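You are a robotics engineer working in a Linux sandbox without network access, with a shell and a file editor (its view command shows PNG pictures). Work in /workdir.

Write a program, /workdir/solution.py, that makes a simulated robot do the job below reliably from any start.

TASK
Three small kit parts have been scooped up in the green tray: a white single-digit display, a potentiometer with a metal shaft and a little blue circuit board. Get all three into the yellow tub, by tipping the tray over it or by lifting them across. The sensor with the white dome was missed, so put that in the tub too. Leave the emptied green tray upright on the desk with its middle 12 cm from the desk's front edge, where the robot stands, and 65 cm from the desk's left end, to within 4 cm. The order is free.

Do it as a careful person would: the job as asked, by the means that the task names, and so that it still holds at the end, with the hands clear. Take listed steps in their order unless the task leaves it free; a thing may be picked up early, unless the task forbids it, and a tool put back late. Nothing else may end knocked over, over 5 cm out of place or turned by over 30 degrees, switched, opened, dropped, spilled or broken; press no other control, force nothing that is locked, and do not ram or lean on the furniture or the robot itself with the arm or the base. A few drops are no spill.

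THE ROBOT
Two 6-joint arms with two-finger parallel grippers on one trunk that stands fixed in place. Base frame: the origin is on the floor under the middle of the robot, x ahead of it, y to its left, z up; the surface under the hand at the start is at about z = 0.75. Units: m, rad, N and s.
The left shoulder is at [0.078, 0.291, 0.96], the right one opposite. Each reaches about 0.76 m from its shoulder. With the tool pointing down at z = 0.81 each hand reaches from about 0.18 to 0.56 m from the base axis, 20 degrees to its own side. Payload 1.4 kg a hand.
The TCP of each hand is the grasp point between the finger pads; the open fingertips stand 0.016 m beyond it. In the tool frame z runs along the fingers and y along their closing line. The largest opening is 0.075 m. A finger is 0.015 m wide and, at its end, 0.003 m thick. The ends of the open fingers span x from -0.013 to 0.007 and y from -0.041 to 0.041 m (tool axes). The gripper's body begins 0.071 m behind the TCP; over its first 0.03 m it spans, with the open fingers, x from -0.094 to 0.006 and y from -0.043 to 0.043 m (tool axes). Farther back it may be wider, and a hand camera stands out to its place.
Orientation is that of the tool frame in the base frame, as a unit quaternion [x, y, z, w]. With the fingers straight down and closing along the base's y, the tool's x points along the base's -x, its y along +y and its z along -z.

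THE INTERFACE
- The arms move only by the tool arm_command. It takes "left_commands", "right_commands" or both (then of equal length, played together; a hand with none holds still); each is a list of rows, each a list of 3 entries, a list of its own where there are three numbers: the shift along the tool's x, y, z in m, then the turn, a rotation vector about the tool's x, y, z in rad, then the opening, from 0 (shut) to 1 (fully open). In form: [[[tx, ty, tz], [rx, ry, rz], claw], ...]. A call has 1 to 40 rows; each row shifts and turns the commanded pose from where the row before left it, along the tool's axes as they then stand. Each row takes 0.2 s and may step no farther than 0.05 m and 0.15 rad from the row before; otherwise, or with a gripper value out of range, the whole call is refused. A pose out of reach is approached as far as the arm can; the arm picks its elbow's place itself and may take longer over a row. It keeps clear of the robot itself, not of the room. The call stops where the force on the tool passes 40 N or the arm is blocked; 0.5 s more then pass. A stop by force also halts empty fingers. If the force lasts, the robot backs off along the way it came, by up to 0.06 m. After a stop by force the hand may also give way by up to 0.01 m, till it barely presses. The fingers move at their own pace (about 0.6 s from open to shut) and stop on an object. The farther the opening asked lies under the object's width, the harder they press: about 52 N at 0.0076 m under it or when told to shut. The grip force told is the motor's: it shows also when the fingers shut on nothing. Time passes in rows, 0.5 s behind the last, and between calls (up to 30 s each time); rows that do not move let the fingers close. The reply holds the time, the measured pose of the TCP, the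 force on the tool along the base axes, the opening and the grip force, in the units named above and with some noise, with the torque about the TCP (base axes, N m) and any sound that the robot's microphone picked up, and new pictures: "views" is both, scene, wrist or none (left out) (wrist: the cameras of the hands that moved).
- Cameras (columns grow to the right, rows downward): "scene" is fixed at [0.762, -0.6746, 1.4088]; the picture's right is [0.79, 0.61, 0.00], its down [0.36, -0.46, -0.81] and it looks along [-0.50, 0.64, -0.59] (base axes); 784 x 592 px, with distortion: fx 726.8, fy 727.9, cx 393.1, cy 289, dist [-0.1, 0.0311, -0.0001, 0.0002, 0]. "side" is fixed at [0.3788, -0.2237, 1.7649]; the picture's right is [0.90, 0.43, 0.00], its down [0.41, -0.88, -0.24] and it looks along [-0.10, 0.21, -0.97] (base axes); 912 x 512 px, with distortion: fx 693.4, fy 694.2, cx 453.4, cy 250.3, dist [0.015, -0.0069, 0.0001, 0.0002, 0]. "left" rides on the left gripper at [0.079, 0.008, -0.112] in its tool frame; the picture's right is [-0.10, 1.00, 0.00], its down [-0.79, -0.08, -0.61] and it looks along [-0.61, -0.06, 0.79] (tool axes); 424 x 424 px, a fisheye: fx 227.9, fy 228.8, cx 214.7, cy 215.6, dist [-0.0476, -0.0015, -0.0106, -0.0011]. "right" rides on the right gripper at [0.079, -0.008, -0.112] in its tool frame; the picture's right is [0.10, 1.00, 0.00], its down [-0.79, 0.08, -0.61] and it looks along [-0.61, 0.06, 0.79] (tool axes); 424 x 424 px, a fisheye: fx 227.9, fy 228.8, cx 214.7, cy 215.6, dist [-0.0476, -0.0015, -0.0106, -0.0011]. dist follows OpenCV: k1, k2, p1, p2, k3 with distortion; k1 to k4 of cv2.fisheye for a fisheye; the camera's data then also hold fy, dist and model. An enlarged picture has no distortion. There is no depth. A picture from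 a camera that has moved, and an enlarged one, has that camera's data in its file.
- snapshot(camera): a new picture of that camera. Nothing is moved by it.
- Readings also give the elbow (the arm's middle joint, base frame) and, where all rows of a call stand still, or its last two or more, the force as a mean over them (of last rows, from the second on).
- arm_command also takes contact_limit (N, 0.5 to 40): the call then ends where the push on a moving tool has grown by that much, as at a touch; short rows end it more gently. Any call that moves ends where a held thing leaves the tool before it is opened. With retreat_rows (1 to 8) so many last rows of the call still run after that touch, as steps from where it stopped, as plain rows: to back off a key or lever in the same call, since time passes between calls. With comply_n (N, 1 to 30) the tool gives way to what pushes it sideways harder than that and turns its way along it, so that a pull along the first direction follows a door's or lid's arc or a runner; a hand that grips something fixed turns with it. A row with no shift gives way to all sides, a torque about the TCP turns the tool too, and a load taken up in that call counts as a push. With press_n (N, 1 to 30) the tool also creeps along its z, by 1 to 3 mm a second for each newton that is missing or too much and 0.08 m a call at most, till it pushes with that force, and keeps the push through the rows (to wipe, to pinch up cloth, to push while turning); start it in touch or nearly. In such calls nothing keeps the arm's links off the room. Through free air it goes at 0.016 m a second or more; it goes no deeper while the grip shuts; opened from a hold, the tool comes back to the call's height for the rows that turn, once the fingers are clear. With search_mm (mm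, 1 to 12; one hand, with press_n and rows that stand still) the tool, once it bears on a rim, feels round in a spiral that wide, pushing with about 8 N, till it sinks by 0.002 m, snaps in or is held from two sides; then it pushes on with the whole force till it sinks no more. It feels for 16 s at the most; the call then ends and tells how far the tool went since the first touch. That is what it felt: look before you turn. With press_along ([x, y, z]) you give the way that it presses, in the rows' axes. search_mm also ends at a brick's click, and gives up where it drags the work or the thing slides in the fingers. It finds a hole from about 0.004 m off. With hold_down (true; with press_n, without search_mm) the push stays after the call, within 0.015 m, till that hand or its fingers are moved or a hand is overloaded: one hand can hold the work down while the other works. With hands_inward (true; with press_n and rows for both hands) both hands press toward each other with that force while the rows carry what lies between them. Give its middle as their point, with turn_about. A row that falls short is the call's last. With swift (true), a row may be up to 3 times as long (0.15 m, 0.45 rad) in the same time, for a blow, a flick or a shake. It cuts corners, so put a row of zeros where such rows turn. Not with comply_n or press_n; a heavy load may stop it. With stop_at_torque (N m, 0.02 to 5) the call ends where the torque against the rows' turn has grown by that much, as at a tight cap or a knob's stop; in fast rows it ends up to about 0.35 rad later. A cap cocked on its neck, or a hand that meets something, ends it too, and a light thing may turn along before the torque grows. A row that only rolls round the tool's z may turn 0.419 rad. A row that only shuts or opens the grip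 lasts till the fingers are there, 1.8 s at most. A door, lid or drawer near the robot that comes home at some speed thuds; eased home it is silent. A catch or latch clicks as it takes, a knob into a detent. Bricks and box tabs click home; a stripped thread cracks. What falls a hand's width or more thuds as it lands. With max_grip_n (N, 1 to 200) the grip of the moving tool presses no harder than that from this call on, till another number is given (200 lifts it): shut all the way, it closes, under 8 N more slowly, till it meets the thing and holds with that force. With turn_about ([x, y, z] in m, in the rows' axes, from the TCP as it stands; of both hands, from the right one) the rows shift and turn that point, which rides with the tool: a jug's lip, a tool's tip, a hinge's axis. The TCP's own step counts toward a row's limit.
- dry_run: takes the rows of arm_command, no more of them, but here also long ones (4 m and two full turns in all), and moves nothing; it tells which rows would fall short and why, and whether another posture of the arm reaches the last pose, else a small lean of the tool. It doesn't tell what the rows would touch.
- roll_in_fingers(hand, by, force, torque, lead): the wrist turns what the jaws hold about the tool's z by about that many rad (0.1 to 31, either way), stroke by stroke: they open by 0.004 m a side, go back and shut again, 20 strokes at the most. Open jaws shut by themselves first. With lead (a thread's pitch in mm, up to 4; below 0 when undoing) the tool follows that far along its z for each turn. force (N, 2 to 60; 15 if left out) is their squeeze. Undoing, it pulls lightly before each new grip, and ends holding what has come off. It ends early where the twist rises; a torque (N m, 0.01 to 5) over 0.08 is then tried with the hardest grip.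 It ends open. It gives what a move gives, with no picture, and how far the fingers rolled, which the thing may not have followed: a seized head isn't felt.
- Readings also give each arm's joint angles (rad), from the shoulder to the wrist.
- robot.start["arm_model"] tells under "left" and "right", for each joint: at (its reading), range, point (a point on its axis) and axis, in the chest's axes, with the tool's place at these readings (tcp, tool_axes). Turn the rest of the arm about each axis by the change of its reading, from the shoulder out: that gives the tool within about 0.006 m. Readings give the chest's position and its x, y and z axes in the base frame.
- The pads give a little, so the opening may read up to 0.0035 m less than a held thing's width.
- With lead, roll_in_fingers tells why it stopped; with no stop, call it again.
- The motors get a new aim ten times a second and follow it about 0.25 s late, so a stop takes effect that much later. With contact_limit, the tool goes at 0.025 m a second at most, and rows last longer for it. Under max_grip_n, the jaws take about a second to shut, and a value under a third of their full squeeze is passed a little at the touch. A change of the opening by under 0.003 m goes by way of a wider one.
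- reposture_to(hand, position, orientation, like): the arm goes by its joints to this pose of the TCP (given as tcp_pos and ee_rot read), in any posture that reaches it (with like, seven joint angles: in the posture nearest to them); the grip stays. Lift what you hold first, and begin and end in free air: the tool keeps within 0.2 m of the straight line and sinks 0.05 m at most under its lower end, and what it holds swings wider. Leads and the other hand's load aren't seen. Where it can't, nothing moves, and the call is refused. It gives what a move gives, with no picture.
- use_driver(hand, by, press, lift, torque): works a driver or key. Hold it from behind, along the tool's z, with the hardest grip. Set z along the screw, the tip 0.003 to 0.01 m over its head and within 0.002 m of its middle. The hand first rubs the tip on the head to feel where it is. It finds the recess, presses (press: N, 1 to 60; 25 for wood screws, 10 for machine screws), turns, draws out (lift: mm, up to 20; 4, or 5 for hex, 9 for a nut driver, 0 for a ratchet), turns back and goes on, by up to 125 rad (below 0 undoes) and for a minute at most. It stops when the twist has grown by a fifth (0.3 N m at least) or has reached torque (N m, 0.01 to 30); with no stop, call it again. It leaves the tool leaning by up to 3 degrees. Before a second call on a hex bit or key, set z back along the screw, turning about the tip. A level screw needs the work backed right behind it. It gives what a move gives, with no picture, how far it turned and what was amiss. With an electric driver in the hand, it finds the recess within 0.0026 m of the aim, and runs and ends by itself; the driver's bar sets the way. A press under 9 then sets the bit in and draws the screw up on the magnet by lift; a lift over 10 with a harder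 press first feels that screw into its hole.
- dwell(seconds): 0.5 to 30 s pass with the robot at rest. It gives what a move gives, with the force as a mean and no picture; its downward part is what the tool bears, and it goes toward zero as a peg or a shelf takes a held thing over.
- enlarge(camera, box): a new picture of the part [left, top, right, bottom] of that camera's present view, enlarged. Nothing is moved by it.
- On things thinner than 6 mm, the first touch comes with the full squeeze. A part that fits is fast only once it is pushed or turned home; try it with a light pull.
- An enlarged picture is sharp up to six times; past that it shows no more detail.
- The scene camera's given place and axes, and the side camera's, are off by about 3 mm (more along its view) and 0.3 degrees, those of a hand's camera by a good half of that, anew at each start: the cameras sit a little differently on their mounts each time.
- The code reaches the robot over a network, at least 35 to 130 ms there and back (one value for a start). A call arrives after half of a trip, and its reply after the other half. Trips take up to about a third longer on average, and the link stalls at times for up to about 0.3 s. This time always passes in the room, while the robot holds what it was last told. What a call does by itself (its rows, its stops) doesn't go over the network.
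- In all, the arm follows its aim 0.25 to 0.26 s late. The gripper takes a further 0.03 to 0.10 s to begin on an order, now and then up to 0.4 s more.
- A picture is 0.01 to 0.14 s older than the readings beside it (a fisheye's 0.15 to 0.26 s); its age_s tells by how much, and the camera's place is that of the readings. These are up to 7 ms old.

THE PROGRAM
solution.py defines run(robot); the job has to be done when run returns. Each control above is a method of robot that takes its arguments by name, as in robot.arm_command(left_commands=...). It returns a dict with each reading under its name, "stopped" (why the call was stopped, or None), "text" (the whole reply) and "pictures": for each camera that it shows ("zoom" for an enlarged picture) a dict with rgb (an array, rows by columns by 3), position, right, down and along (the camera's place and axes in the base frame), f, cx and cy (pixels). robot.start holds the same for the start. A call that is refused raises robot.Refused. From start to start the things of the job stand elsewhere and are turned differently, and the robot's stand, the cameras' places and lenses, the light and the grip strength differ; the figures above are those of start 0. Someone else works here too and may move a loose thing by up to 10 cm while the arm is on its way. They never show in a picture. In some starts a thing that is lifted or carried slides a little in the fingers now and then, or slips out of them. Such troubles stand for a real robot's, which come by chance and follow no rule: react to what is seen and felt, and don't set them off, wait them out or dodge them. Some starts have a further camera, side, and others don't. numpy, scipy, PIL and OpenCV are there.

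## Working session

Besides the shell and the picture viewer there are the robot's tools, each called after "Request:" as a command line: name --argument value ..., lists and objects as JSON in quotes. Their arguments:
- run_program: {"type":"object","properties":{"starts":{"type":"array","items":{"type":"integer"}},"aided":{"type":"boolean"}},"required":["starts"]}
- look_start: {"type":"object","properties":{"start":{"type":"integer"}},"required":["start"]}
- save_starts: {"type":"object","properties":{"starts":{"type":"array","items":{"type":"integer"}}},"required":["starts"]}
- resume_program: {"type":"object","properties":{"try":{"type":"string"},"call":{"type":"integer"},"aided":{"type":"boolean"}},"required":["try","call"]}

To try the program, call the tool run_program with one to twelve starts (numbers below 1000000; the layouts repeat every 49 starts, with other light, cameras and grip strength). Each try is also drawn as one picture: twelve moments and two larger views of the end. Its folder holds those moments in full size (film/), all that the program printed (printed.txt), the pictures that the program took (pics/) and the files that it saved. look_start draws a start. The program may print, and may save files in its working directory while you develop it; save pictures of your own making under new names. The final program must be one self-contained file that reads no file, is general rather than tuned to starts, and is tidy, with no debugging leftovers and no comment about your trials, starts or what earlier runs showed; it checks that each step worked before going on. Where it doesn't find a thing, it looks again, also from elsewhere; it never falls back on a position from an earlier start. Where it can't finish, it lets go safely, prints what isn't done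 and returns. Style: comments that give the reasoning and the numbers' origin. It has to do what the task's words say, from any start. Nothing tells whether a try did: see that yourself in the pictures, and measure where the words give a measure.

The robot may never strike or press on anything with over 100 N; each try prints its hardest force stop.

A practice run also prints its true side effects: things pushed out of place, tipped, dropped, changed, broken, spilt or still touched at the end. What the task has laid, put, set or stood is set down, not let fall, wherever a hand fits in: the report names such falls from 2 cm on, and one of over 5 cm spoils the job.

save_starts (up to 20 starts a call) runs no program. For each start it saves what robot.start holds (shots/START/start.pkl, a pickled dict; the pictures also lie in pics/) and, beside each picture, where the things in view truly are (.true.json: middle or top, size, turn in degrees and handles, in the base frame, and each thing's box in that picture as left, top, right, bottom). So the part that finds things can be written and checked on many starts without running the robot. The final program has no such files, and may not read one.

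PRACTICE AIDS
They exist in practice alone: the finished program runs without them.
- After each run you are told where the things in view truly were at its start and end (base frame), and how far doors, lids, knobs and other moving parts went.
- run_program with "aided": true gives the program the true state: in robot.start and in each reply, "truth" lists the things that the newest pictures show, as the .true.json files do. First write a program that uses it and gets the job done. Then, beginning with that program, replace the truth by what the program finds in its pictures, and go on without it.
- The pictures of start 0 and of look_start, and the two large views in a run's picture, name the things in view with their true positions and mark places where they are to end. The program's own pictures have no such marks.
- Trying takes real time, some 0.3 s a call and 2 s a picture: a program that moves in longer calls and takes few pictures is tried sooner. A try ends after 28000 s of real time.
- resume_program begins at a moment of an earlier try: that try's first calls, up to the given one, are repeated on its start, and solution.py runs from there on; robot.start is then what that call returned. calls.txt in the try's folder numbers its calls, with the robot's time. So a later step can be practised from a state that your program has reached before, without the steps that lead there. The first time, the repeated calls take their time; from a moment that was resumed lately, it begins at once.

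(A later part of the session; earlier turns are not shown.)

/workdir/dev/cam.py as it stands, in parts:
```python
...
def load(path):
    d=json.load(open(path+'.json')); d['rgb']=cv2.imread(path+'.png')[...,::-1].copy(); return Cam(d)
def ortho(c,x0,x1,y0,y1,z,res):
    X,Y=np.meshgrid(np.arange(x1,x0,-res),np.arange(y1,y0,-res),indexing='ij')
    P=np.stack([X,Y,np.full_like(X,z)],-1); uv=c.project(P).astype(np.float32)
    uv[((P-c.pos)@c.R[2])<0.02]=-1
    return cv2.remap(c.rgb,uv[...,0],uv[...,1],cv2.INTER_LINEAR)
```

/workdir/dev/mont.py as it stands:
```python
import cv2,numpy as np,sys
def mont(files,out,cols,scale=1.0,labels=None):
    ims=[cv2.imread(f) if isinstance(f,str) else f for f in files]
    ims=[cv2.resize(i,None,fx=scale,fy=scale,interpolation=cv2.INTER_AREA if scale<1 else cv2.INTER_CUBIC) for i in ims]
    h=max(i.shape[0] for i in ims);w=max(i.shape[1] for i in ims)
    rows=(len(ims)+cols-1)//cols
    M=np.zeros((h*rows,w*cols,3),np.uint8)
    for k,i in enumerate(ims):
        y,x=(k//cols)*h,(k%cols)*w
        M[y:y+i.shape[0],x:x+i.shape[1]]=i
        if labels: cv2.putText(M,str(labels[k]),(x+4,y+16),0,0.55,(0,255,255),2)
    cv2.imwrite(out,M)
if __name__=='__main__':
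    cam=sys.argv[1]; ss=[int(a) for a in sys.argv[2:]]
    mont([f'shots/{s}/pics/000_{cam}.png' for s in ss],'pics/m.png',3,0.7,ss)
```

View /workdir/pics/m.png

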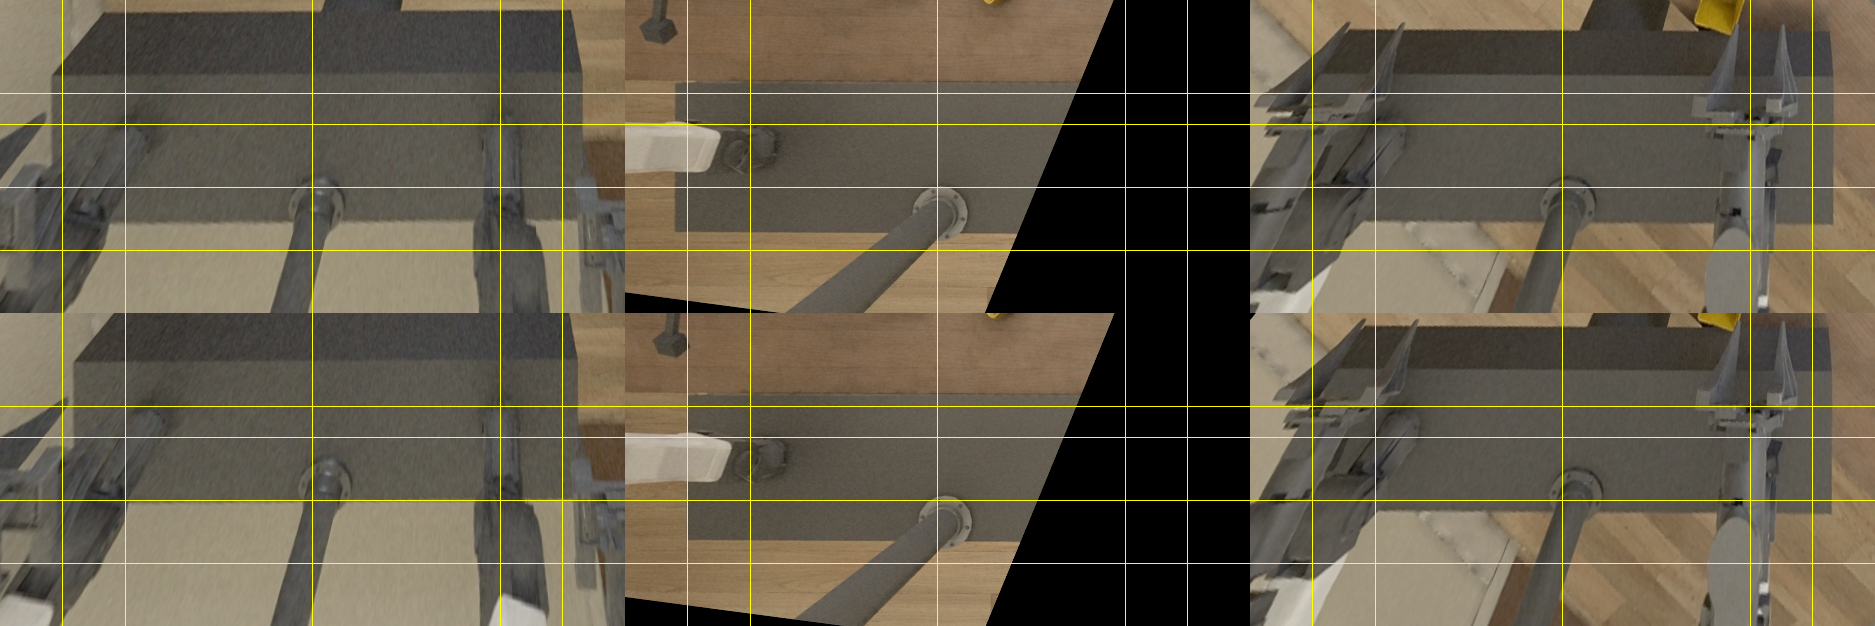

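```bash
mkdir -p /workdir/src; cd /workdir; cat > src/a_geom.py <<'E'
import cv2
import numpy as np
from scipy.ndimage import gaussian_filter, map_coordinates
from scipy.optimize import least_squares
from scipy.spatial import cKDTree
from scipy.spatial.transform import Rotation

DESK = 0.75
UP = np.array([0.0, 0.0, 1.0])


# ---------------------------------------------------------------- geometry

def rot(vector):
    """Rotation matrix (or a stack of them) from a rotation vector."""
    return Rotation.from_rotvec(vector).as_matrix()


def rotvec(matrix):
    return Rotation.from_matrix(matrix).as_rotvec()


def heading(angle):
    """Level unit vector (or a stack of them) at this angle from the base's x."""
    return np.stack([np.cos(angle), np.sin(angle), np.zeros_like(angle)], -1)


def wrap(angle, period=2 * np.pi):
    return (angle + period / 2) % period - period / 2


def dot(a, b):
    return np.sum(a * b, -1)


def grid(*axes):
    """All combinations of the given values, one flat array for each axis."""
    return [values.ravel() for values in np.meshgrid(*axes, indexing='ij')]


def tool_axes(yaw, tilt=0.0, roll=0.0):
    """The tool pointing down, leant by `tilt` so that its tips point toward the
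    heading `yaw`, then rolled about its fingers. With no roll the closing line is
    level and the camera trails behind the heading."""
    angles = np.stack(np.broadcast_arrays(yaw, np.pi - np.asarray(tilt), roll), -1)
    return Rotation.from_euler('ZYZ', angles).as_matrix()


class View:
    """A picture together with the model of the camera that took it."""

    def __init__(self, picture):
        self.rgb = picture['rgb']
        self.position = np.array(picture['position'], float)
        u, _, vt = np.linalg.svd([picture['right'], picture['down'], picture['along']])
        self.axes = u @ vt
        self.focal = np.array([picture['f'], picture.get('fy', picture['f'])])
        self.centre = np.array([picture['cx'], picture['cy']])
        self.fisheye = picture.get('model') == 'fisheye'
        k = list(picture.get('dist', np.zeros(5)))
        # The tangential terms (0.0002 at most) move no pixel by more than 0.2.
        radial = k[:4] if self.fisheye else [k[0], k[1], k[4]]
        self.lens = np.poly1d(radial[::-1] + [1.0])
        self.size = np.array(self.rgb.shape[1::-1])

    def project(self, points):
        """Pixels of base-frame points; far outside the picture for unseen ones."""
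        local = (np.asarray(points) - self.position) @ self.axes.T
        sideways = np.hypot(local[..., 0], local[..., 1]) + 1e-12
        angle = np.arctan2(sideways, local[..., 2])
        radius = angle if self.fisheye else np.tan(np.minimum(angle, 1.4))
        scale = radius * self.lens(radius ** 2) / sideways
        pixels = self.centre + self.focal * local[..., :2] * scale[..., None]
        # The fisheye's image circle ends near 1.03 rad from its axis.
        return np.where((angle < (1.03 if self.fisheye else 1.4))[..., None], pixels, -1e4)

    def rays(self, pixels):
        flat = (np.asarray(pixels, float) - self.centre) / self.focal
        bent = np.linalg.norm(flat, axis=-1, keepdims=True) + 1e-12
        radius = bent
        for _ in range(8):
            radius = bent / self.lens(radius ** 2)
        angle = radius if self.fisheye else np.arctan(radius)
        return np.concatenate([flat / bent * np.sin(angle), np.cos(angle)], -1) @ self.axes

    def on_plane(self, pixels, z):
        """Where the pixels' rays meet the level plane at height z."""
        rays = self.rays(pixels)
        return self.position + rays * (z - self.position[2]) / np.minimum(rays[..., 2:], -0.02)

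    def shows(self, points, margin=0):
        pixels = self.project(points)
        return np.all((pixels >= margin) & (pixels <= self.size - 1 - margin), -1)

    def sample(self, image, points, outside=0.0):
        """Values of an image of this view's size where the points appear in it."""
        pixels = self.project(points)
        return map_coordinates(image, [pixels[..., 1], pixels[..., 0]], order=1, cval=outside)

    def box_around(self, point, radius):
        """The part of the picture that holds a ball of this radius."""
        ball = point + radius * np.vstack([self.axes, -self.axes])
        pixels = self.project(ball[self.project(ball)[:, 0] > -1e3])
        if len(pixels) < 3:
            return None
        low = np.clip(pixels.min(0), 0, self.size).astype(int)
        high = np.clip(pixels.max(0), 0, self.size).astype(int)
        return [*low.tolist(), *high.tolist()] if min(high - low) >= 12 else None

    def move(self, turn, shift, pivot):
        """Turn the camera about a pivot and shift it, to correct its given place."""
        self.position = pivot + turn @ (self.position - pivot) + shift
        self.axes = self.axes @ turn.T
E
cat > dev/arm0.py <<'E'
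import sys; sys.path.insert(0,'/workdir/src')
from a_geom import *
JOINTS=[0,1,3,4,5,6]
class Chain:
    def __init__(s,model,chest):
        s.at=np.array(model['at'])[JOINTS]; s.low,s.high=np.array(model['range'])[JOINTS].T
        s.points=np.array(model['point'])[JOINTS]+chest; s.axes=np.array(model['axis'])[JOINTS]; s.axes/=np.linalg.norm(s.axes,axis=1)[:,None]
        s.tcp=np.array(model['tcp'])+chest; s.tool=Rotation.from_matrix(np.array(model['tool_axes']).T).as_matrix()
        s.base,s.shoulder,elbow,pitch,yaw,roll=s.points; z=s.tool[:,2]
        wrist=roll+z*((yaw-roll)@z); s.wrist=s.tool.T@(s.tcp-wrist)
        s.upper,s.fore,s.neck=np.linalg.norm([elbow-s.shoulder,pitch-elbow,wrist-pitch],axis=1)
        s.out=np.hypot(*(s.shoulder-s.base)[:2]); s.zero=s._angles(s.tcp,s.tool)[0]
        n=np.cross(UP,heading(s.zero[0])); s.sign=np.sign(dot(s.axes,np.array([UP,n,n,n,np.cross(wrist-pitch,n),z])))
    def _angles(s,p,R):
        w=p-R@s.wrist-s.base; az=np.arctan2(w[...,1],w[...,0]); out=heading(az); n=np.cross(UP,out); z=R[...,2]
        pitch=np.arctan2(dot(z,out),z[...,2])%(2*np.pi); neck=out*np.sin(pitch)[...,None]+UP*np.cos(pitch)[...,None]
        j=w-s.neck*neck; dr=dot(j,out)-s.out; dz=j[...,2]+s.base[2]-s.shoulder[2]; d=np.hypot(dr,dz)
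        bend=np.arccos(np.clip((d*d-s.upper**2-s.fore**2)/(2*s.upper*s.fore),-1,1))
        lean=np.arctan2(dr,dz)-np.arctan2(s.fore*np.sin(bend),s.upper+s.fore*np.cos(bend))
        a=np.cross(n,neck); roll=np.arctan2(dot(np.cross(a,R[...,0]),z),dot(a,R[...,0]))
        return np.stack([az,lean,bend,pitch-lean-bend,np.arcsin(np.clip(dot(z,n),-1,1)),roll],-1),s.upper+s.fore-d
    def inverse(s,p,R):
        g,slack=s._angles(p,R); mid=(s.low+s.high)/2
        return mid+wrap(s.at+s.sign*(g-s.zero)-mid),slack
    def forward(s,q):
        p,R=s.tcp,s.tool
        for r,o in zip(rot(s.axes*(q-s.at)[:,None])[::-1],s.points[::-1]): p=o+r@(p-o); R=r@R
        return p,R
class Arm:
    def __init__(s,robot,side):
        s.robot=robot; s.side=side; s.chain=Chain(robot.start['arm_model'][side],np.array(robot.start['chest position']))
        s.r=robot.start; s.err=np.zeros(9); s.seen=[]; s.aim=s.read(); s.grip=1.0
    def read(s): return np.array(s.r[s.side+'_tcp_pos']),Rotation.from_quat(s.r[s.side+'_ee_rot']).as_matrix()
    def joints(s): return np.array(s.r[s.side+'_joint angles'])[JOINTS]
    def corr(s,q,err):
        p0,R0=s.chain.forward(q); p1,R1=s.chain.forward(q+err[:6]); return R1@R0.T,p1+err[6:]-p0
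    def pose(s):
        p,R=s.read(); t,d=s.corr(s.joints(),s.err); return p+d,t@R
    def solve(s,p,R):
        q,slack=s.chain.inverse(p-s.err[6:],R); q=q-s.err[:6]
        return q,(slack>0.001)&(np.minimum(q-s.chain.low,s.chain.high-q).min(-1)>0.02)
    def rows(s,poses):
        out=[]; p0,R0=s.aim
        for p,R in poses:
            out.append([(R0.T@(p-p0)).tolist(),rotvec(R0.T@R).tolist(),s.grip]); p0,R0=p,R
        return out
    def send(s,poses,hold=0,**kw):
        poses=list(poses)+[poses[-1] if poses else s.aim]*hold
        for i in range(0,len(poses),40):
            s.r=s.robot.arm_command(**{s.side+'_commands':s.rows(poses[i:i+40])},**kw); s.aim=poses[i:i+40][-1]
            if s.r['stopped']: s.aim=s.read(); print('STOP',s.r['stopped']); break
        p,R=s.read()
        extra=[l for l in s.r['text'].split('\n') if not l.startswith(('left','right','chest','time'))]
        if extra: print('TEXT',s.r['time'],extra)
        if np.linalg.norm(p-s.aim[0])>.02: print('OFF',p-s.aim[0],s.r['text']); s.aim=(p,R)
        return s.r
    def line(s,p1,R1,step=.04,turn=.12):
        p0,R0=s.aim; v=rotvec(R0.T@R1); n=int(max(np.linalg.norm(p1-p0)/step,np.linalg.norm(v)/turn))+1
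        return [(p0+(p1-p0)*t,R0@rot(v*t)) for t in np.arange(1,n+1)/n]
    def target(s,p,R):
        q,ok=s.solve(np.array(p,float),R)
        if not ok: print('UNREACHABLE',p,q)
        return s.chain.forward(q)
    def move(s,p,R,step=.04,**kw): return s.send(s.line(*s.target(p,R),step),**kw)
    def travel(s,p,R,**kw):
        q0=s.chain.inverse(*s.aim)[0]; q1,ok=s.solve(np.array(p,float),R)
        if not ok: print('UNREACHABLE',p,q1)
        n=int(np.abs(q1-q0).sum()/.1)+2
        P=[s.chain.forward(q0+(q1-q0)*t) for t in np.arange(1,n+1)/n]
        keep=[];last=s.aim
        for a,b in zip(P,P[1:]+[None]):
            if b is None or np.linalg.norm(b[0]-last[0])>.045 or np.linalg.norm(rotvec(last[1].T@b[1]))>.14: keep.append(a); last=a
        out=[];old=s.aim
        for k in keep: out+=s.line(*k,.048,.145); s.aim=k
        s.aim=old
        return s.send(out,**kw)
    def settle(s,p,R,tol=.0012,n=6,gain=1.,**kw):
        for i in range(n):
            a,A=s.pose(); e=p-a; v=rotvec(R@A.T)
            print('   settle',i,(e*1000).round(1),np.degrees(v).round(2),s.r[s.side+'_contact_force'])
            if np.linalg.norm(e)<tol: return True
            q=s.chain.inverse(*s.aim)[0]+gain*(s.solve(p,R)[0]-s.chain.inverse(*s.read())[0])
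            s.send(s.line(*s.chain.forward(q)),**kw)
        return False
    def fingers(s,width,hold=3,**kw):
        s.grip=float(np.clip(width/.075,0,1)); s.send([],hold,**kw); return s.r[s.side+'_width']
    def view(s,pic):
        v=View(pic); t,d=s.corr(s.joints(),s.err); v.move(t,d,s.read()[0]); return v
    def zoom(s,point,radius):
        wide=s.view(s.robot.start['pictures'][s.side]) if False else None
        p,R=s.pose(); st=s.robot.start; v=View(st['pictures'][s.side]); p0=np.array(st[s.side+'_tcp_pos']); R0=Rotation.from_quat(st[s.side+'_ee_rot']).as_matrix()
        v.move(R@R0.T,p-p0,p0); s.z=s.robot.enlarge(camera=s.side,box=v.box_around(point,radius))
        return s.view(s.z['pictures']['zoom'])
    def learn(s,turn,shift,sig):
        """the hand truly lies turned and shifted by this much from its present estimate"""
        q=s.joints(); t,d=s.corr(q,s.err); s.seen.append((q,turn@t,d+shift,sig))
        prior=np.r_[np.radians([1.5,1.5,1.5,3.5,3.5,4]),.012,.012,.012]
        def res(e):
            o=[e/prior]
            for q,T,D,sg in s.seen:
                t,d=s.corr(q,e); o.append(np.r_[rotvec(t@T.T),d-D]/sg)
            return np.concatenate(o)
        f=least_squares(res,s.err,x_scale=prior,max_nfev=4); s.err=f.x
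        print('learn',s.side,np.degrees(rotvec(turn)).round(2),(shift*1000).round(1),'->',np.degrees(s.err[:6]).round(1),(s.err[6:]*1000).round(1))
def rim(L,W,r=0.008,step=.003):
    P=[];N=[]
    for n,a,b in [((1,0),L,W),((-1,0),L,W),((0,1),W,L),((0,-1),W,L)]:
        n=np.array(n);t=np.array([-n[1],n[0]]); s=np.arange(-b/2+r,b/2-r+1e-6,step)
        P.append(n*a/2+s[:,None]*t);N.append(np.tile(n,(len(s),1)))
    return np.vstack(P),np.vstack(N)
def rimfit(v,tcp,t,kind):
    im=v.rgb.astype(float)
    F=gaussian_filter(im[...,1]-.7*im[...,0] if kind=='tray' else .5*(im[...,0]+im[...,1])-im[...,2],.7)
    L,W,top=(.13,.09,.775) if kind=='tray' else (.068,.068,.80)
    c=np.array(t.get('centre',t.get('top'))); Rt=rot(UP*np.radians(t['yaw']))@rot([0,-np.radians(1.1*t.get('tilt',0)),0])
    P,N=rim(L,W); P=np.c_[P,0*P[:,0]]@Rt.T+[c[0],c[1],top]; N=np.c_[N,0*N[:,0]]@Rt.T; w=.002
    pr=lambda x,P:v.project((P-tcp-x[3:])@rot(x[:3])+tcp)
    best=None
    for x0 in [(0,0,0)]+[(a,b,d) for a in(-3,3) for b in(-4,4) for d in(-4,4)]:
        x=np.r_[np.radians(x0),0,0,0]
        for rng in [.012,.008,.004,.002,.0012]:
            o=np.linspace(-rng,rng,81)
            def S(d):
                uv=pr(x,P[:,None]+N[:,None]*(o+d)[None,:,None]); return map_coordinates(F,[uv[...,1],uv[...,0]],order=1)
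            e=.0004; a=S(-e)-S(e); b=S(-w+e)-S(-w-e); sc=np.minimum(a,b)+.3*(a+b)
            k=sc.argmax(1); good=(sc.max(1)>2)&(k>0)&(k<80)
            if good.sum()<20: break
            uv=pr(x,P+N*o[k][:,None]); tt=pr(x,P+np.cross(N,UP)*.001)-pr(x,P); n=tt[:,::-1]*[1,-1]; n/=np.linalg.norm(n,axis=1)[:,None]+1e-9
            f=least_squares(lambda x:((pr(x,P)-uv)*n).sum(1)[good],x,loss='cauchy',f_scale=max(.3,rng*200),x_scale=[.05]*3+[.01]*3,max_nfev=8); x=f.x
        else:
            q=(abs(f.fun)<.6).sum()/len(P)
            if best is None or q>best[0]: best=(q,x)
            if q>.88: break
    print('rimfit',kind,round(best[0],2))
    return best
E
cat > dev/proto.py <<'E'
import sys; sys.path.insert(0,'/workdir/dev')
from arm0 import *
np.set_printoptions(suppress=True,linewidth=200,precision=4)
D=np.radians
class World:
    def __init__(s,robot):
        s.T={}; s.upd(robot.start); s.robot=robot
        s.fixed={c:View(robot.start['pictures'][c]) for c in('scene','side')}
    def upd(s,r):
        for t in r['truth']:
            n=t['name']; c=np.array(t.get('centre',t.get('top')))
            if n in s.T and n not in ('jumper wire','fresh alkaline cell') and np.linalg.norm((c-s.T[n]['c'])[:2])>.003: print('   moved',r.get('time'),n,s.T[n]['c'],'->',c,t.get('yaw'),t.get('tilt'))
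            s.T[n]=dict(t,c=c)
    def shot(s,P,rad=.08,cams=('scene','side')):
        for c in cams:
            b=s.fixed[c].box_around(np.array(P),rad)
            if b: s.upd(s.robot.enlarge(camera=c,box=b))
def azimuth(a,p): return np.arctan2(p[1]-a.chain.base[1],p[0]-a.chain.base[0])
def min_tilt(a,ps,yaw,t0=0,roll=0):
    for t in np.arange(t0,75):
        R=tool_axes(yaw,D(t),roll)
        if all(a.solve(np.array(p,float),R)[1] for p in ps): return t
def calibrate(a,W,kind):
    t=W.T['parts tray' if kind=='tray' else 'spent cell tub']; c=np.r_[t['c'][:2],.775 if kind=='tray' else .8]
    az=azimuth(a,c)
    for tl in range(0,60,2):
        R=tool_axes(az,D(tl)); p=c-R[:,2]*.09
        p[2]=max(p[2],.86)
        if a.solve(p+.01*heading(az),R)[1]: break
    a.travel(p,R,hold=1); v=a.zoom(c,.1 if kind=='tray' else .07); W.upd(a.z)
    t=W.T['parts tray' if kind=='tray' else 'spent cell tub']
    q,x=rimfit(v,a.pose()[0],t,kind)
    if q>.6: a.learn(rot(x[:3]),x[3:],np.r_[D([.3,.3,.3]),.001,.001,.001])
E
cat > solution.py <<'E'
import sys; sys.path.insert(0,'/workdir/dev')
from proto import *
def run(robot):
    W=World(robot); L=Arm(robot,'left'); Rr=Arm(robot,'right')
    tr=W.T['parts tray']; a=L if tr['c'][1]>0 else Rr
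    calibrate(a,W,'tray'); calibrate(a,W,'tub'); calibrate(a,W,'tray')
    for name,w,dx,off in [('single-digit display',.014,0,(-.01,.008)),('potentiometer',.026,-.006,(-.008,-.008)),('motor driver board',.022,-.008,(.008,0))]:
      for attempt in range(3):
        t=W.T[name]; yaw=D(W.T['parts tray']['yaw']); c=t['c']+heading(yaw)*dx; c[2]=.757
        tl=min_tilt(a,[c+[.005,0,.02],c+[0,0,.08]],yaw,18); R=tool_axes(yaw,D(tl)); print(name,'tilt',tl)
        g=c-R@[0,0,.016]
        a.grip=(w+.016)/.075; a.travel(g+UP*.06,R,hold=1); a.zoom(c,.06); W.upd(a.z)
        if np.linalg.norm((W.T[name]['c']-t['c'])[:2])>.003: continue
        a.move(g+UP*.025,R); a.settle(g+UP*.022,R,.002); a.move(g+UP*.005,R,step=.01); a.settle(g,R); W.shot(c,.06,['side']); a.zoom(c,.04)
        print('width',a.fingers(0,6,max_grip_n=20),a.r[a.side+'_gripper_force']); a.zoom(c,.04)
        a.move(g+UP*.06,R,step=.02); print('width',a.r[a.side+'_width']); a.zoom(a.pose()[0],.04); W.upd(a.z)
        tub=W.T['spent cell tub']; ty=D(tub['yaw']); az=azimuth(a,tub['c']); yaw=az+wrap(ty-az,np.pi/2)
        c=np.r_[tub['c'][:2],.768]+rot(UP*yaw)@[*off,0]; tl=min_tilt(a,[c+[.005,0,.02],c+[0,0,.08]],yaw,18); R=tool_axes(yaw,D(tl)); g=c-R@[0,0,.016]
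        a.travel(g+UP*.05,R,hold=1); wd=a.r[a.side+'_width']; print('width',wd,'tilt',tl); a.zoom(c,.06); W.upd(a.z)
        if wd<.003: W.shot(c,.2); continue
        a.settle(g+UP*.045,R,.002); a.move(g+UP*.004,R,step=.01); a.settle(g,R,.002); W.shot(c,.06,['side'])
        a.fingers(wd+.008); a.move(g+UP*.06,R,step=.02); a.zoom(c,.06); W.upd(a.z)
        break
E
```

```text
(no output)
```

Request:
run_program --starts '[0]' --aided true

```text
start 0: the program ran to its end; ended at 97 s after 107 calls; force stops 0; side effects: none; picture: runs/007_start0/film.png
truly, at the start (base frame, m): motion sensor middle [0.619, -0.107, 0.764], turned -34.0 degrees; spent cell tub top [0.281, -0.13, 0.752], turned 21.0 degrees; motor driver board middle [0.437, 0.1, 0.76], turned -90.0 degrees; single-digit display middle [0.375, 0.097, 0.759], turned -90.0 degrees; potentiometer middle [0.406, 0.105, 0.762], turned -90.0 degrees; parts tray middle [0.392, 0.11, 0.763], turned 0.0 degrees; desk middle [0.65, -0.2, 0.375], turned -90.0 degrees; remote right key middle [0.515, -0.37, 0.759], slid to -0.0 (shut 0.0, open 0.0); remote three key middle [0.511, -0.352, 0.759], slid to -0.0 (shut 0.0, open 0.0); remote six key middle [0.509, -0.342, 0.759], slid to -0.0 (shut 0.0, open 0.0); remote nine key middle [0.506, -0.332, 0.759], slid to -0.0 (shut 0.0, open 0.0); remote hash key middle [0.504, -0.322, 0.759], slid to -0.0 (shut 0.0, open 0.0); remote up key middle [0.529, -0.378, 0.759], slid to -0.0 (shut 0.0, open 0.0); remote ok key middle [0.526, -0.368, 0.759], slid to -0.0 (shut 0.0, open 0.0); remote down key middle [0.524, -0.359, 0.759], slid to -0.0 (shut 0.0, open 0.0); remote two key middle [0.521, -0.349, 0.759], slid to -0.0 (shut 0.0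, open 0.0)
truly, at the end (base frame, m): motion sensor middle [0.619, -0.107, 0.764], turned -34.0 degrees; spent cell tub top [0.28, -0.128, 0.752], turned 21.0 degrees; motor driver board middle [0.289, -0.142, 0.761], turned -156.0 degrees; single-digit display middle [0.288, -0.107, 0.758], turned -152.0 degrees; potentiometer middle [0.277, -0.117, 0.76], turned -151.0 degrees; parts tray middle [0.392, 0.11, 0.763], turned 0.0 degrees; desk middle [0.65, -0.2, 0.375], turned -90.0 degrees; spent cell tub middle [0.28, -0.128, 0.775], turned 21.0 degrees; potentiometer shaft middle [0.278, -0.129, 0.756], turned to 0.0 degrees (shut 0.0, open 300.0); sealed character display pack middle [0.479, -0.214, 0.761], turned 0.0 degrees; sealed controller board pack middle [0.536, -0.109, 0.76], turned 0.0 degrees; ultrasonic sensor middle [0.546, -0.159, 0.759], turned -105.0 degrees; sealed diode pack middle [0.553, -0.199, 0.758], turned 0.0 degrees; jumper wire middle [0.534, -0.029, 0.755], turned 0.0 degrees; jumper wire middle [0.538, -0.026, 0.755], turned 0.0 degrees; rainbow ribbon cable middle [0.567, -0.017, 0.766], turned 0.0 degrees
truly, parts that move: remote right key slides from 0 (shut) to 0 (open) mm: -0 at the start, -0 to -0 on the way, -0 at the end; remote three key slides from 0 (shut) to 0 (open) mm: -0 at the start, -0 to -0 on the way, -0 at the end; remote six key slides from 0 (shut) to 0 (open) mm: -0 at the start, -0 to -0 on the way, -0 at the end; remote nine key slides from 0 (shut) to 0 (open) mm: -0 at the start, -0 to -0 on the way, -0 at the end; remote hash key slides from 0 (shut) to 0 (open) mm: -0 at the start, -0 to -0 on the way, -0 at the end; remote up key slides from 0 (shut) to 0 (open) mm: -0 at the start, -0 to -0 on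 the way, -0 at the end; remote ok key slides from 0 (shut) to 0 (open) mm: -0 at the start, -0 to -0 on the way, -0 at the end; remote down key slides from 0 (shut) to 0 (open) mm: -0 at the start, -0 to -0 on the way, -0 at the end
0.4]
   settle 0 [ -2.    3.8 -11.3] [0.54 0.38 0.01] [0.6, -1.9, 2.0]
   settle 1 [-0.7 -0.7  1. ] [ 0.13 -0.03 -0.12] [-1.8, 2.8, 1.9]
   moved None single-digit display [ 0.283 -0.108  0.758] -> [ 0.287 -0.106  0.758] -153.0 0
   moved None potentiometer [ 0.272 -0.119  0.776] -> [ 0.277 -0.116  0.76 ] -154.0 0
   moved None potentiometer shaft [ 0.272 -0.128  0.831] -> [ 0.278 -0.129  0.76 ] None None
motor driver board tilt 18
   settle 0 [-2.7  2.9 -9.2] [0.68 0.4  0.27] [-0.9, -0.8, 3.3]
   settle 1 [ 1.9 -0.2  1. ] [-0.02 -0.28  0.15] [1.1, 0.1, 0.2]
   settle 2 [ 1.2 -1.   0.7] [-0.36 -0.02  0.1 ] [-1.1, 0.0, 2.2]
   settle 0 [ 0.7  1.2 -8.7] [-0.14 -0.15  0.25] [1.5, -1.5, 0.0]
   settle 1 [-2.1  1.4 -2.7] [ 0.26  0.77 -0.02] [-0.5, -0.3, 2.2]
   settle 2 [-0.  -0.6  1.4] [ 0.37 -0.03 -0.13] [-2.2, 0.7, 1.1]
   settle 3 [ 1.6 -0.7  1.5] [-0.21 -0.28 -0.12] [-2.5, 2.3, 0.3]
   settle 4 [ 1.3 -1.   1.4] [-0.22 -0.28 -0.12] [-2.0, 1.0, 0.4]
   settle 5 [-0.9  0.5 -0.6] [-0.   -0.03  0.04] [3.5, -1.1, -1.4]
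   moved None motor driver board [0.437 0.1   0.76 ] -> [0.434 0.1   0.76 ] -89.0 1
width 0.0 16.0
width 0.0
width 0.0 tilt 18
motor driver board tilt 18
   settle 0 [ -1.8   3.3 -10.1] [0.78 0.29 0.29] [-0.7, -1.2, 1.6]
   settle 1 [ 0.3 -0.9  1.2] [-0.35 -0.03  0.1 ] [0.8, -0.3, 2.0]
   settle 0 [-1.5  1.  -9.8] [0.22 0.18 0.2 ] [-0.2, -1.8, 1.2]
   settle 1 [-1.2  1.1 -1.4] [ 0.14  0.41 -0.05] [-0.6, -0.3, 2.8]
   settle 2 [0.6 0.2 1.2] [ 0.   -0.15  0.04] [-1.6, 0.3, 2.2]
   settle 3 [0.4 0.  1. ] [ 0.   -0.15  0.04] [-1.5, 0.6, 0.1]
width 0.0195 18.6
width 0.0195
   moved None motor driver board [0.432 0.1   0.76 ] -> [0.425 0.097 0.812] -89.0 1
width 0.0192 tilt 18
   moved None motor driver board [0.425 0.097 0.812] -> [ 0.287 -0.131  0.824] -158.0 4
   settle 0 [-3.4  0.  -8.2] [ 0.2   0.14 -0.72] [-2.6, 5.3, -1.2]
   settle 1 [-1.6  2.8 -4.1] [ 0.3   0.4  -0.17] [1.7, 0.3, 2.9]
   settle 2 [ 2.8 -1.8  3.6] [-0.08 -0.4   0.34] [-3.5, 7.7, 1.1]
   settle 3 [ 1.2 -2.4  2.7] [-0.27 -0.14  0.13] [-1.4, 3.8, 0.2]
   settle 4 [-1.3  1.6 -2.6] [0.07 0.18 0.26] [-3.9, 8.7, -0.4]
   settle 5 [-0.8  1.2 -1.2] [0.18 0.09 0.12] [2.3, -4.6, 0.8]
   settle 0 [ -2.2   2.1 -11.9] [ 0.38  0.37 -0.  ] [-1.6, 2.8, 1.9]
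   settle 1 [0.2 0.5 0.3] [0.02 0.06 0.12] [-0.6, 1.3, 3.0]
   moved None motor driver board [ 0.287 -0.131  0.824] -> [ 0.286 -0.136  0.772] -159.0 4
   moved None motor driver board [ 0.286 -0.136  0.772] -> [ 0.289 -0.142  0.761] -156.0 14
```

```bash
cd /workdir; grep -v settle runs/007_start0/printed.txt | head -50; python3 -c "
import sys; sys.path.insert(0,'dev')
from mont import mont; import glob,cv2
fs=sorted(glob.glob('runs/007_start0/pics/*zoom*.png'))
ims=[cv2.imread(f) for f in fs]; ims=[i if i.shape[1]==424 else cv2.resize(i[:,200:712],(424,424)) for i in ims]
mont(ims,'pics/m.png',7,.65,[f.split('/')[-1][:3] for f in fs])"
```

```text
rimfit tray 0.98
learn left [-1.63 -0.7   6.24] [-2.6  1.2 -3.8] -> [-0.9 -0.2  0.1 -1.4 -1.   5.3] [-6.9  5.  -3.6]
rimfit tub 0.86
learn left [3.84 0.26 0.26] [  0.4 -11.5 -13.4] -> [-1.8  6.5 -1.1 -5.2 -0.3  4.4] [-20.5  -0.5  35.6]
rimfit tray 0.98
learn left [-1.45 -1.16 -0.25] [-0.3 -0.4  3.3] -> [-1.9  6.4 -0.9 -5.8 -0.5  4.2] [-22.    0.3  37.1]
single-digit display tilt 18
width 0.0135 19.5
width 0.0135
   moved None single-digit display [0.375 0.097 0.759] -> [0.367 0.098 0.812] -90.0 1
width 0.0135 tilt 18
   moved None single-digit display [0.367 0.098 0.812] -> [ 0.285 -0.103  0.83 ] -158.0 2
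   moved None single-digit display [ 0.285 -0.103  0.83 ] -> [ 0.284 -0.108  0.778] -159.0 2
potentiometer tilt 18
width 0.0249 16.3
width 0.0246
   moved None potentiometer [0.406 0.105 0.762] -> [0.397 0.105 0.814] -90.0 1
   moved None potentiometer shaft [0.418 0.1   0.762] -> [0.409 0.1   0.814] None None
width 0.0246 tilt 18
   moved None potentiometer [0.397 0.105 0.814] -> [ 0.272 -0.116  0.831] -158.0 2
   moved None potentiometer shaft [0.409 0.1   0.814] -> [ 0.272 -0.128  0.831] None None
   moved None single-digit display [ 0.283 -0.108  0.758] -> [ 0.287 -0.106  0.758] -153.0 0
   moved None potentiometer [ 0.272 -0.119  0.776] -> [ 0.277 -0.116  0.76 ] -154.0 0
   moved None potentiometer shaft [ 0.272 -0.128  0.831] -> [ 0.278 -0.129  0.76 ] None None
motor driver board tilt 18
   moved None motor driver board [0.437 0.1   0.76 ] -> [0.434 0.1   0.76 ] -89.0 1
width 0.0 16.0
width 0.0
width 0.0 tilt 18
motor driver board tilt 18
width 0.0195 18.6
width 0.0195
   moved None motor driver board [0.432 0.1   0.76 ] -> [0.425 0.097 0.812] -89.0 1
width 0.0192 tilt 18
   moved None motor driver board [0.425 0.097 0.812] -> [ 0.287 -0.131  0.824] -158.0 4
   moved None motor driver board [ 0.287 -0.131  0.824] -> [ 0.286 -0.136  0.772] -159.0 4
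   moved None motor driver board [ 0.286 -0.136  0.772] -> [ 0.289 -0.142  0.761] -156.0 14
```

View /workdir/pics/m.png

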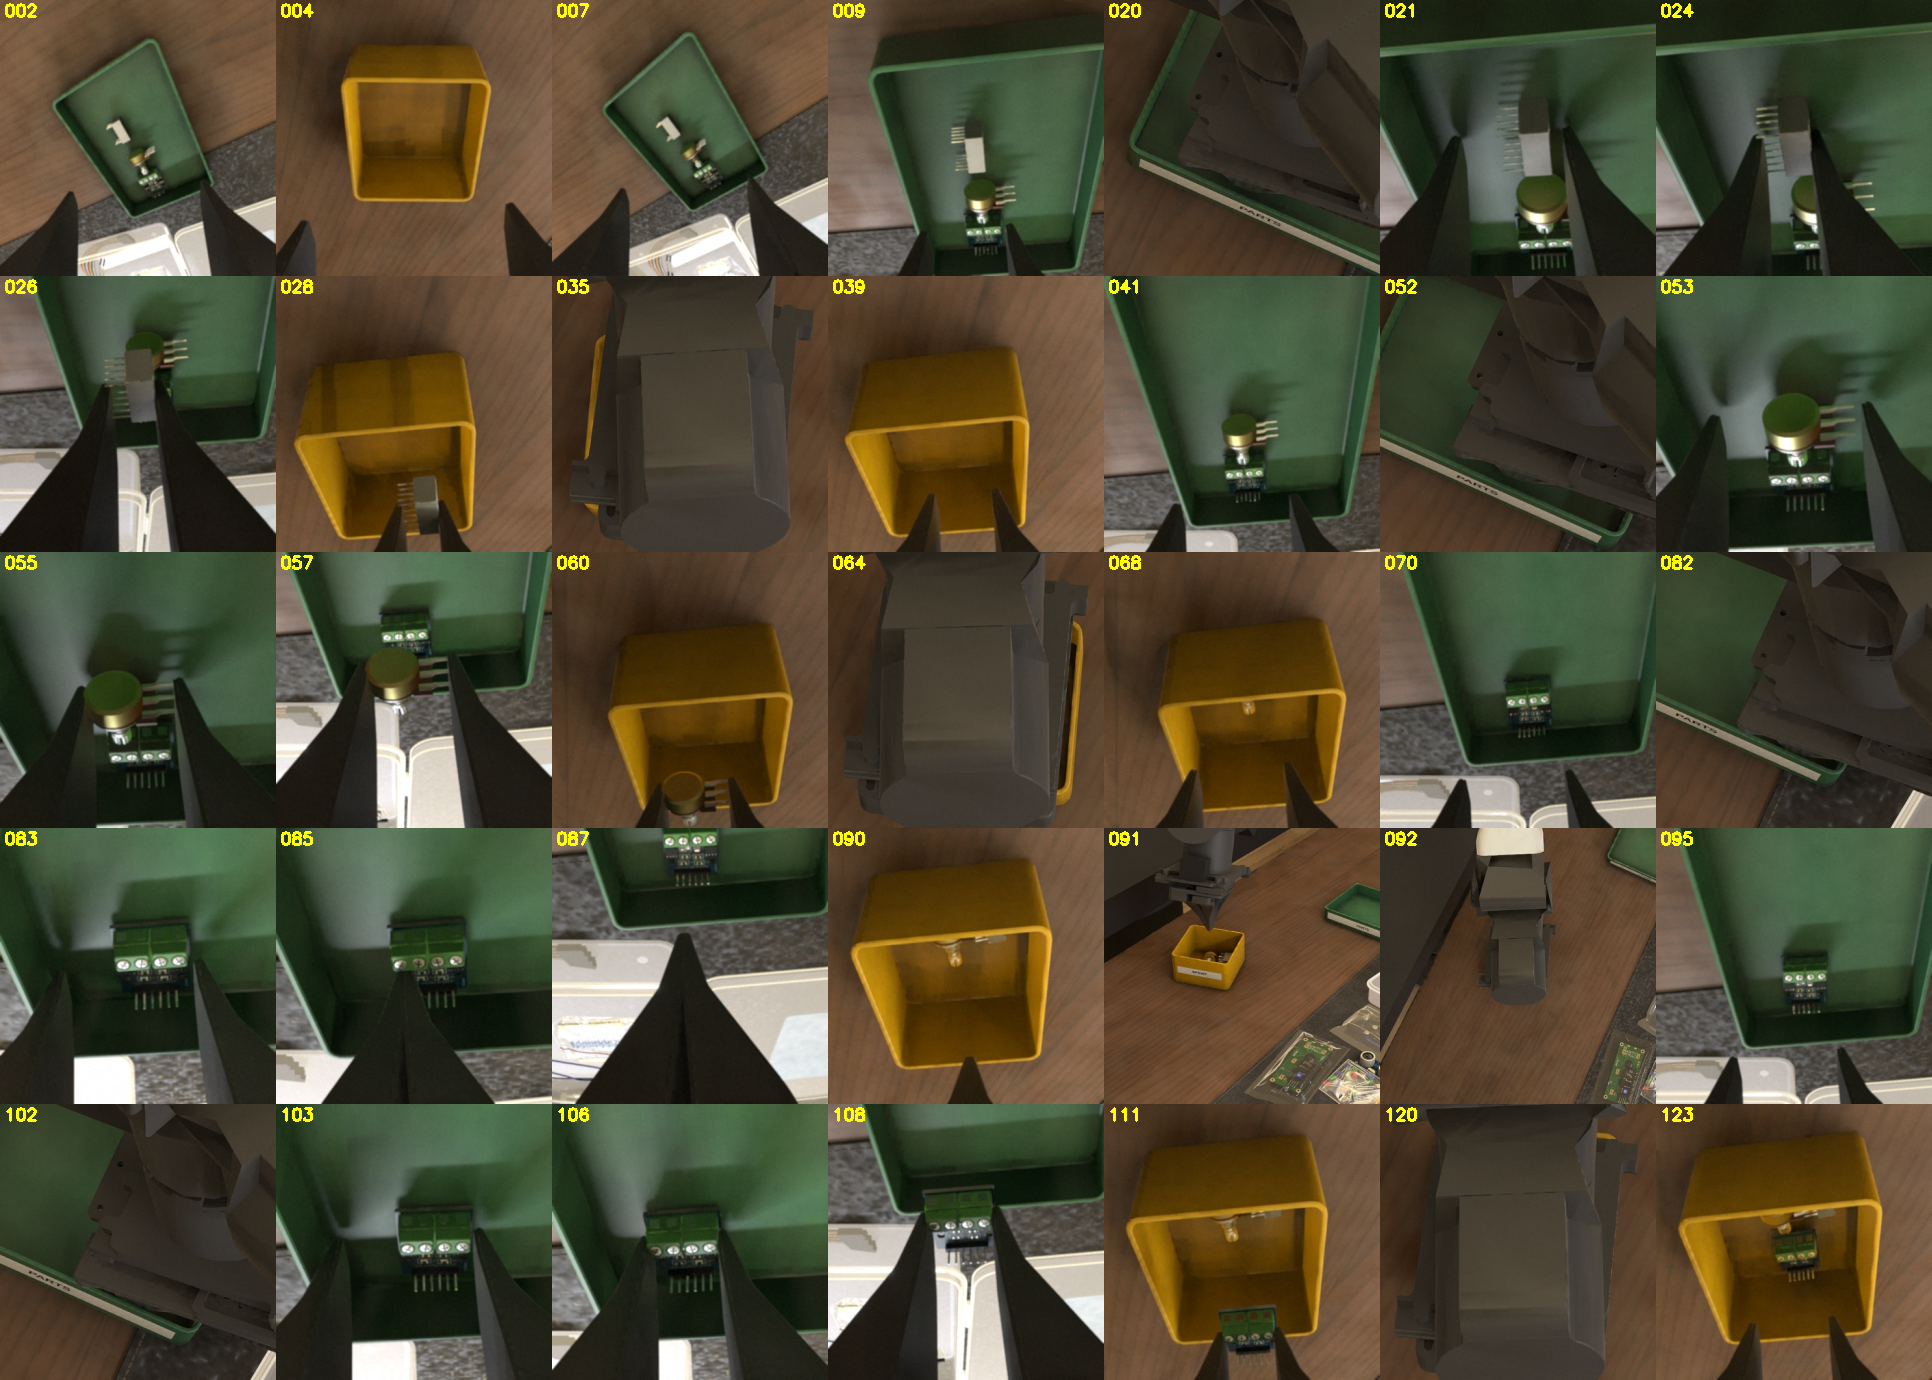

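```bash
cd /workdir; grep -ho '{"name": "spent cell tub", "centre"[^}]*}' shots/*/pics/*.true.json | head -3; python3 - <<'E'
import sys; sys.path.insert(0,'dev')
from cam import *; from mont import mont
ims=[]
for n,c0,z,h in [('006',(.281,-.13),.80,.05),('003',(.281,-.13),.80,.05),('005',(.392,.11),.775,.075)]:
    c=load(f'runs/004_start0/pics/{n}_zoom'); res=h/350
    im=ortho(c,c0[0]-h,c0[0]+h,c0[1]-h,c0[1]+h,z,res)[...,::-1]
    if h<.06: im=cv2.warpAffine(im,cv2.getRotationMatrix2D((350,350),-21,1),(700,700))
    im=(255*(im/255.)**.7).astype(np.uint8).copy()
    for v in np.arange(-.07,.071,.01):
        x=int(350+v/res); cv2.line(im,(x,0),(x,700),(160,160,0)); cv2.line(im,(0,x),(700,x),(160,160,0))
    ims.append(im)
mont(ims,'pics/m.png',3,.9)
E
```

```text
{"name": "spent cell tub", "centre": [0.295, 0.046, 0.775], "size": [0.074, 0.074, 0.05], "yaw": -96.0, "tilt": 0, "foot_top_z": [0.75, 0.8], "box": [70, 84, 141, 147]}
{"name": "spent cell tub", "centre": [0.295, 0.046, 0.775], "size": [0.074, 0.074, 0.05], "yaw": -96.0, "tilt": 0, "foot_top_z": [0.75, 0.8], "box": [397, 145, 437, 198]}
{"name": "spent cell tub", "centre": [0.295, 0.046, 0.775], "size": [0.074, 0.074, 0.05], "yaw": -96.0, "tilt": 0, "foot_top_z": [0.75, 0.8], "box": [297, 306, 363, 372]}
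```

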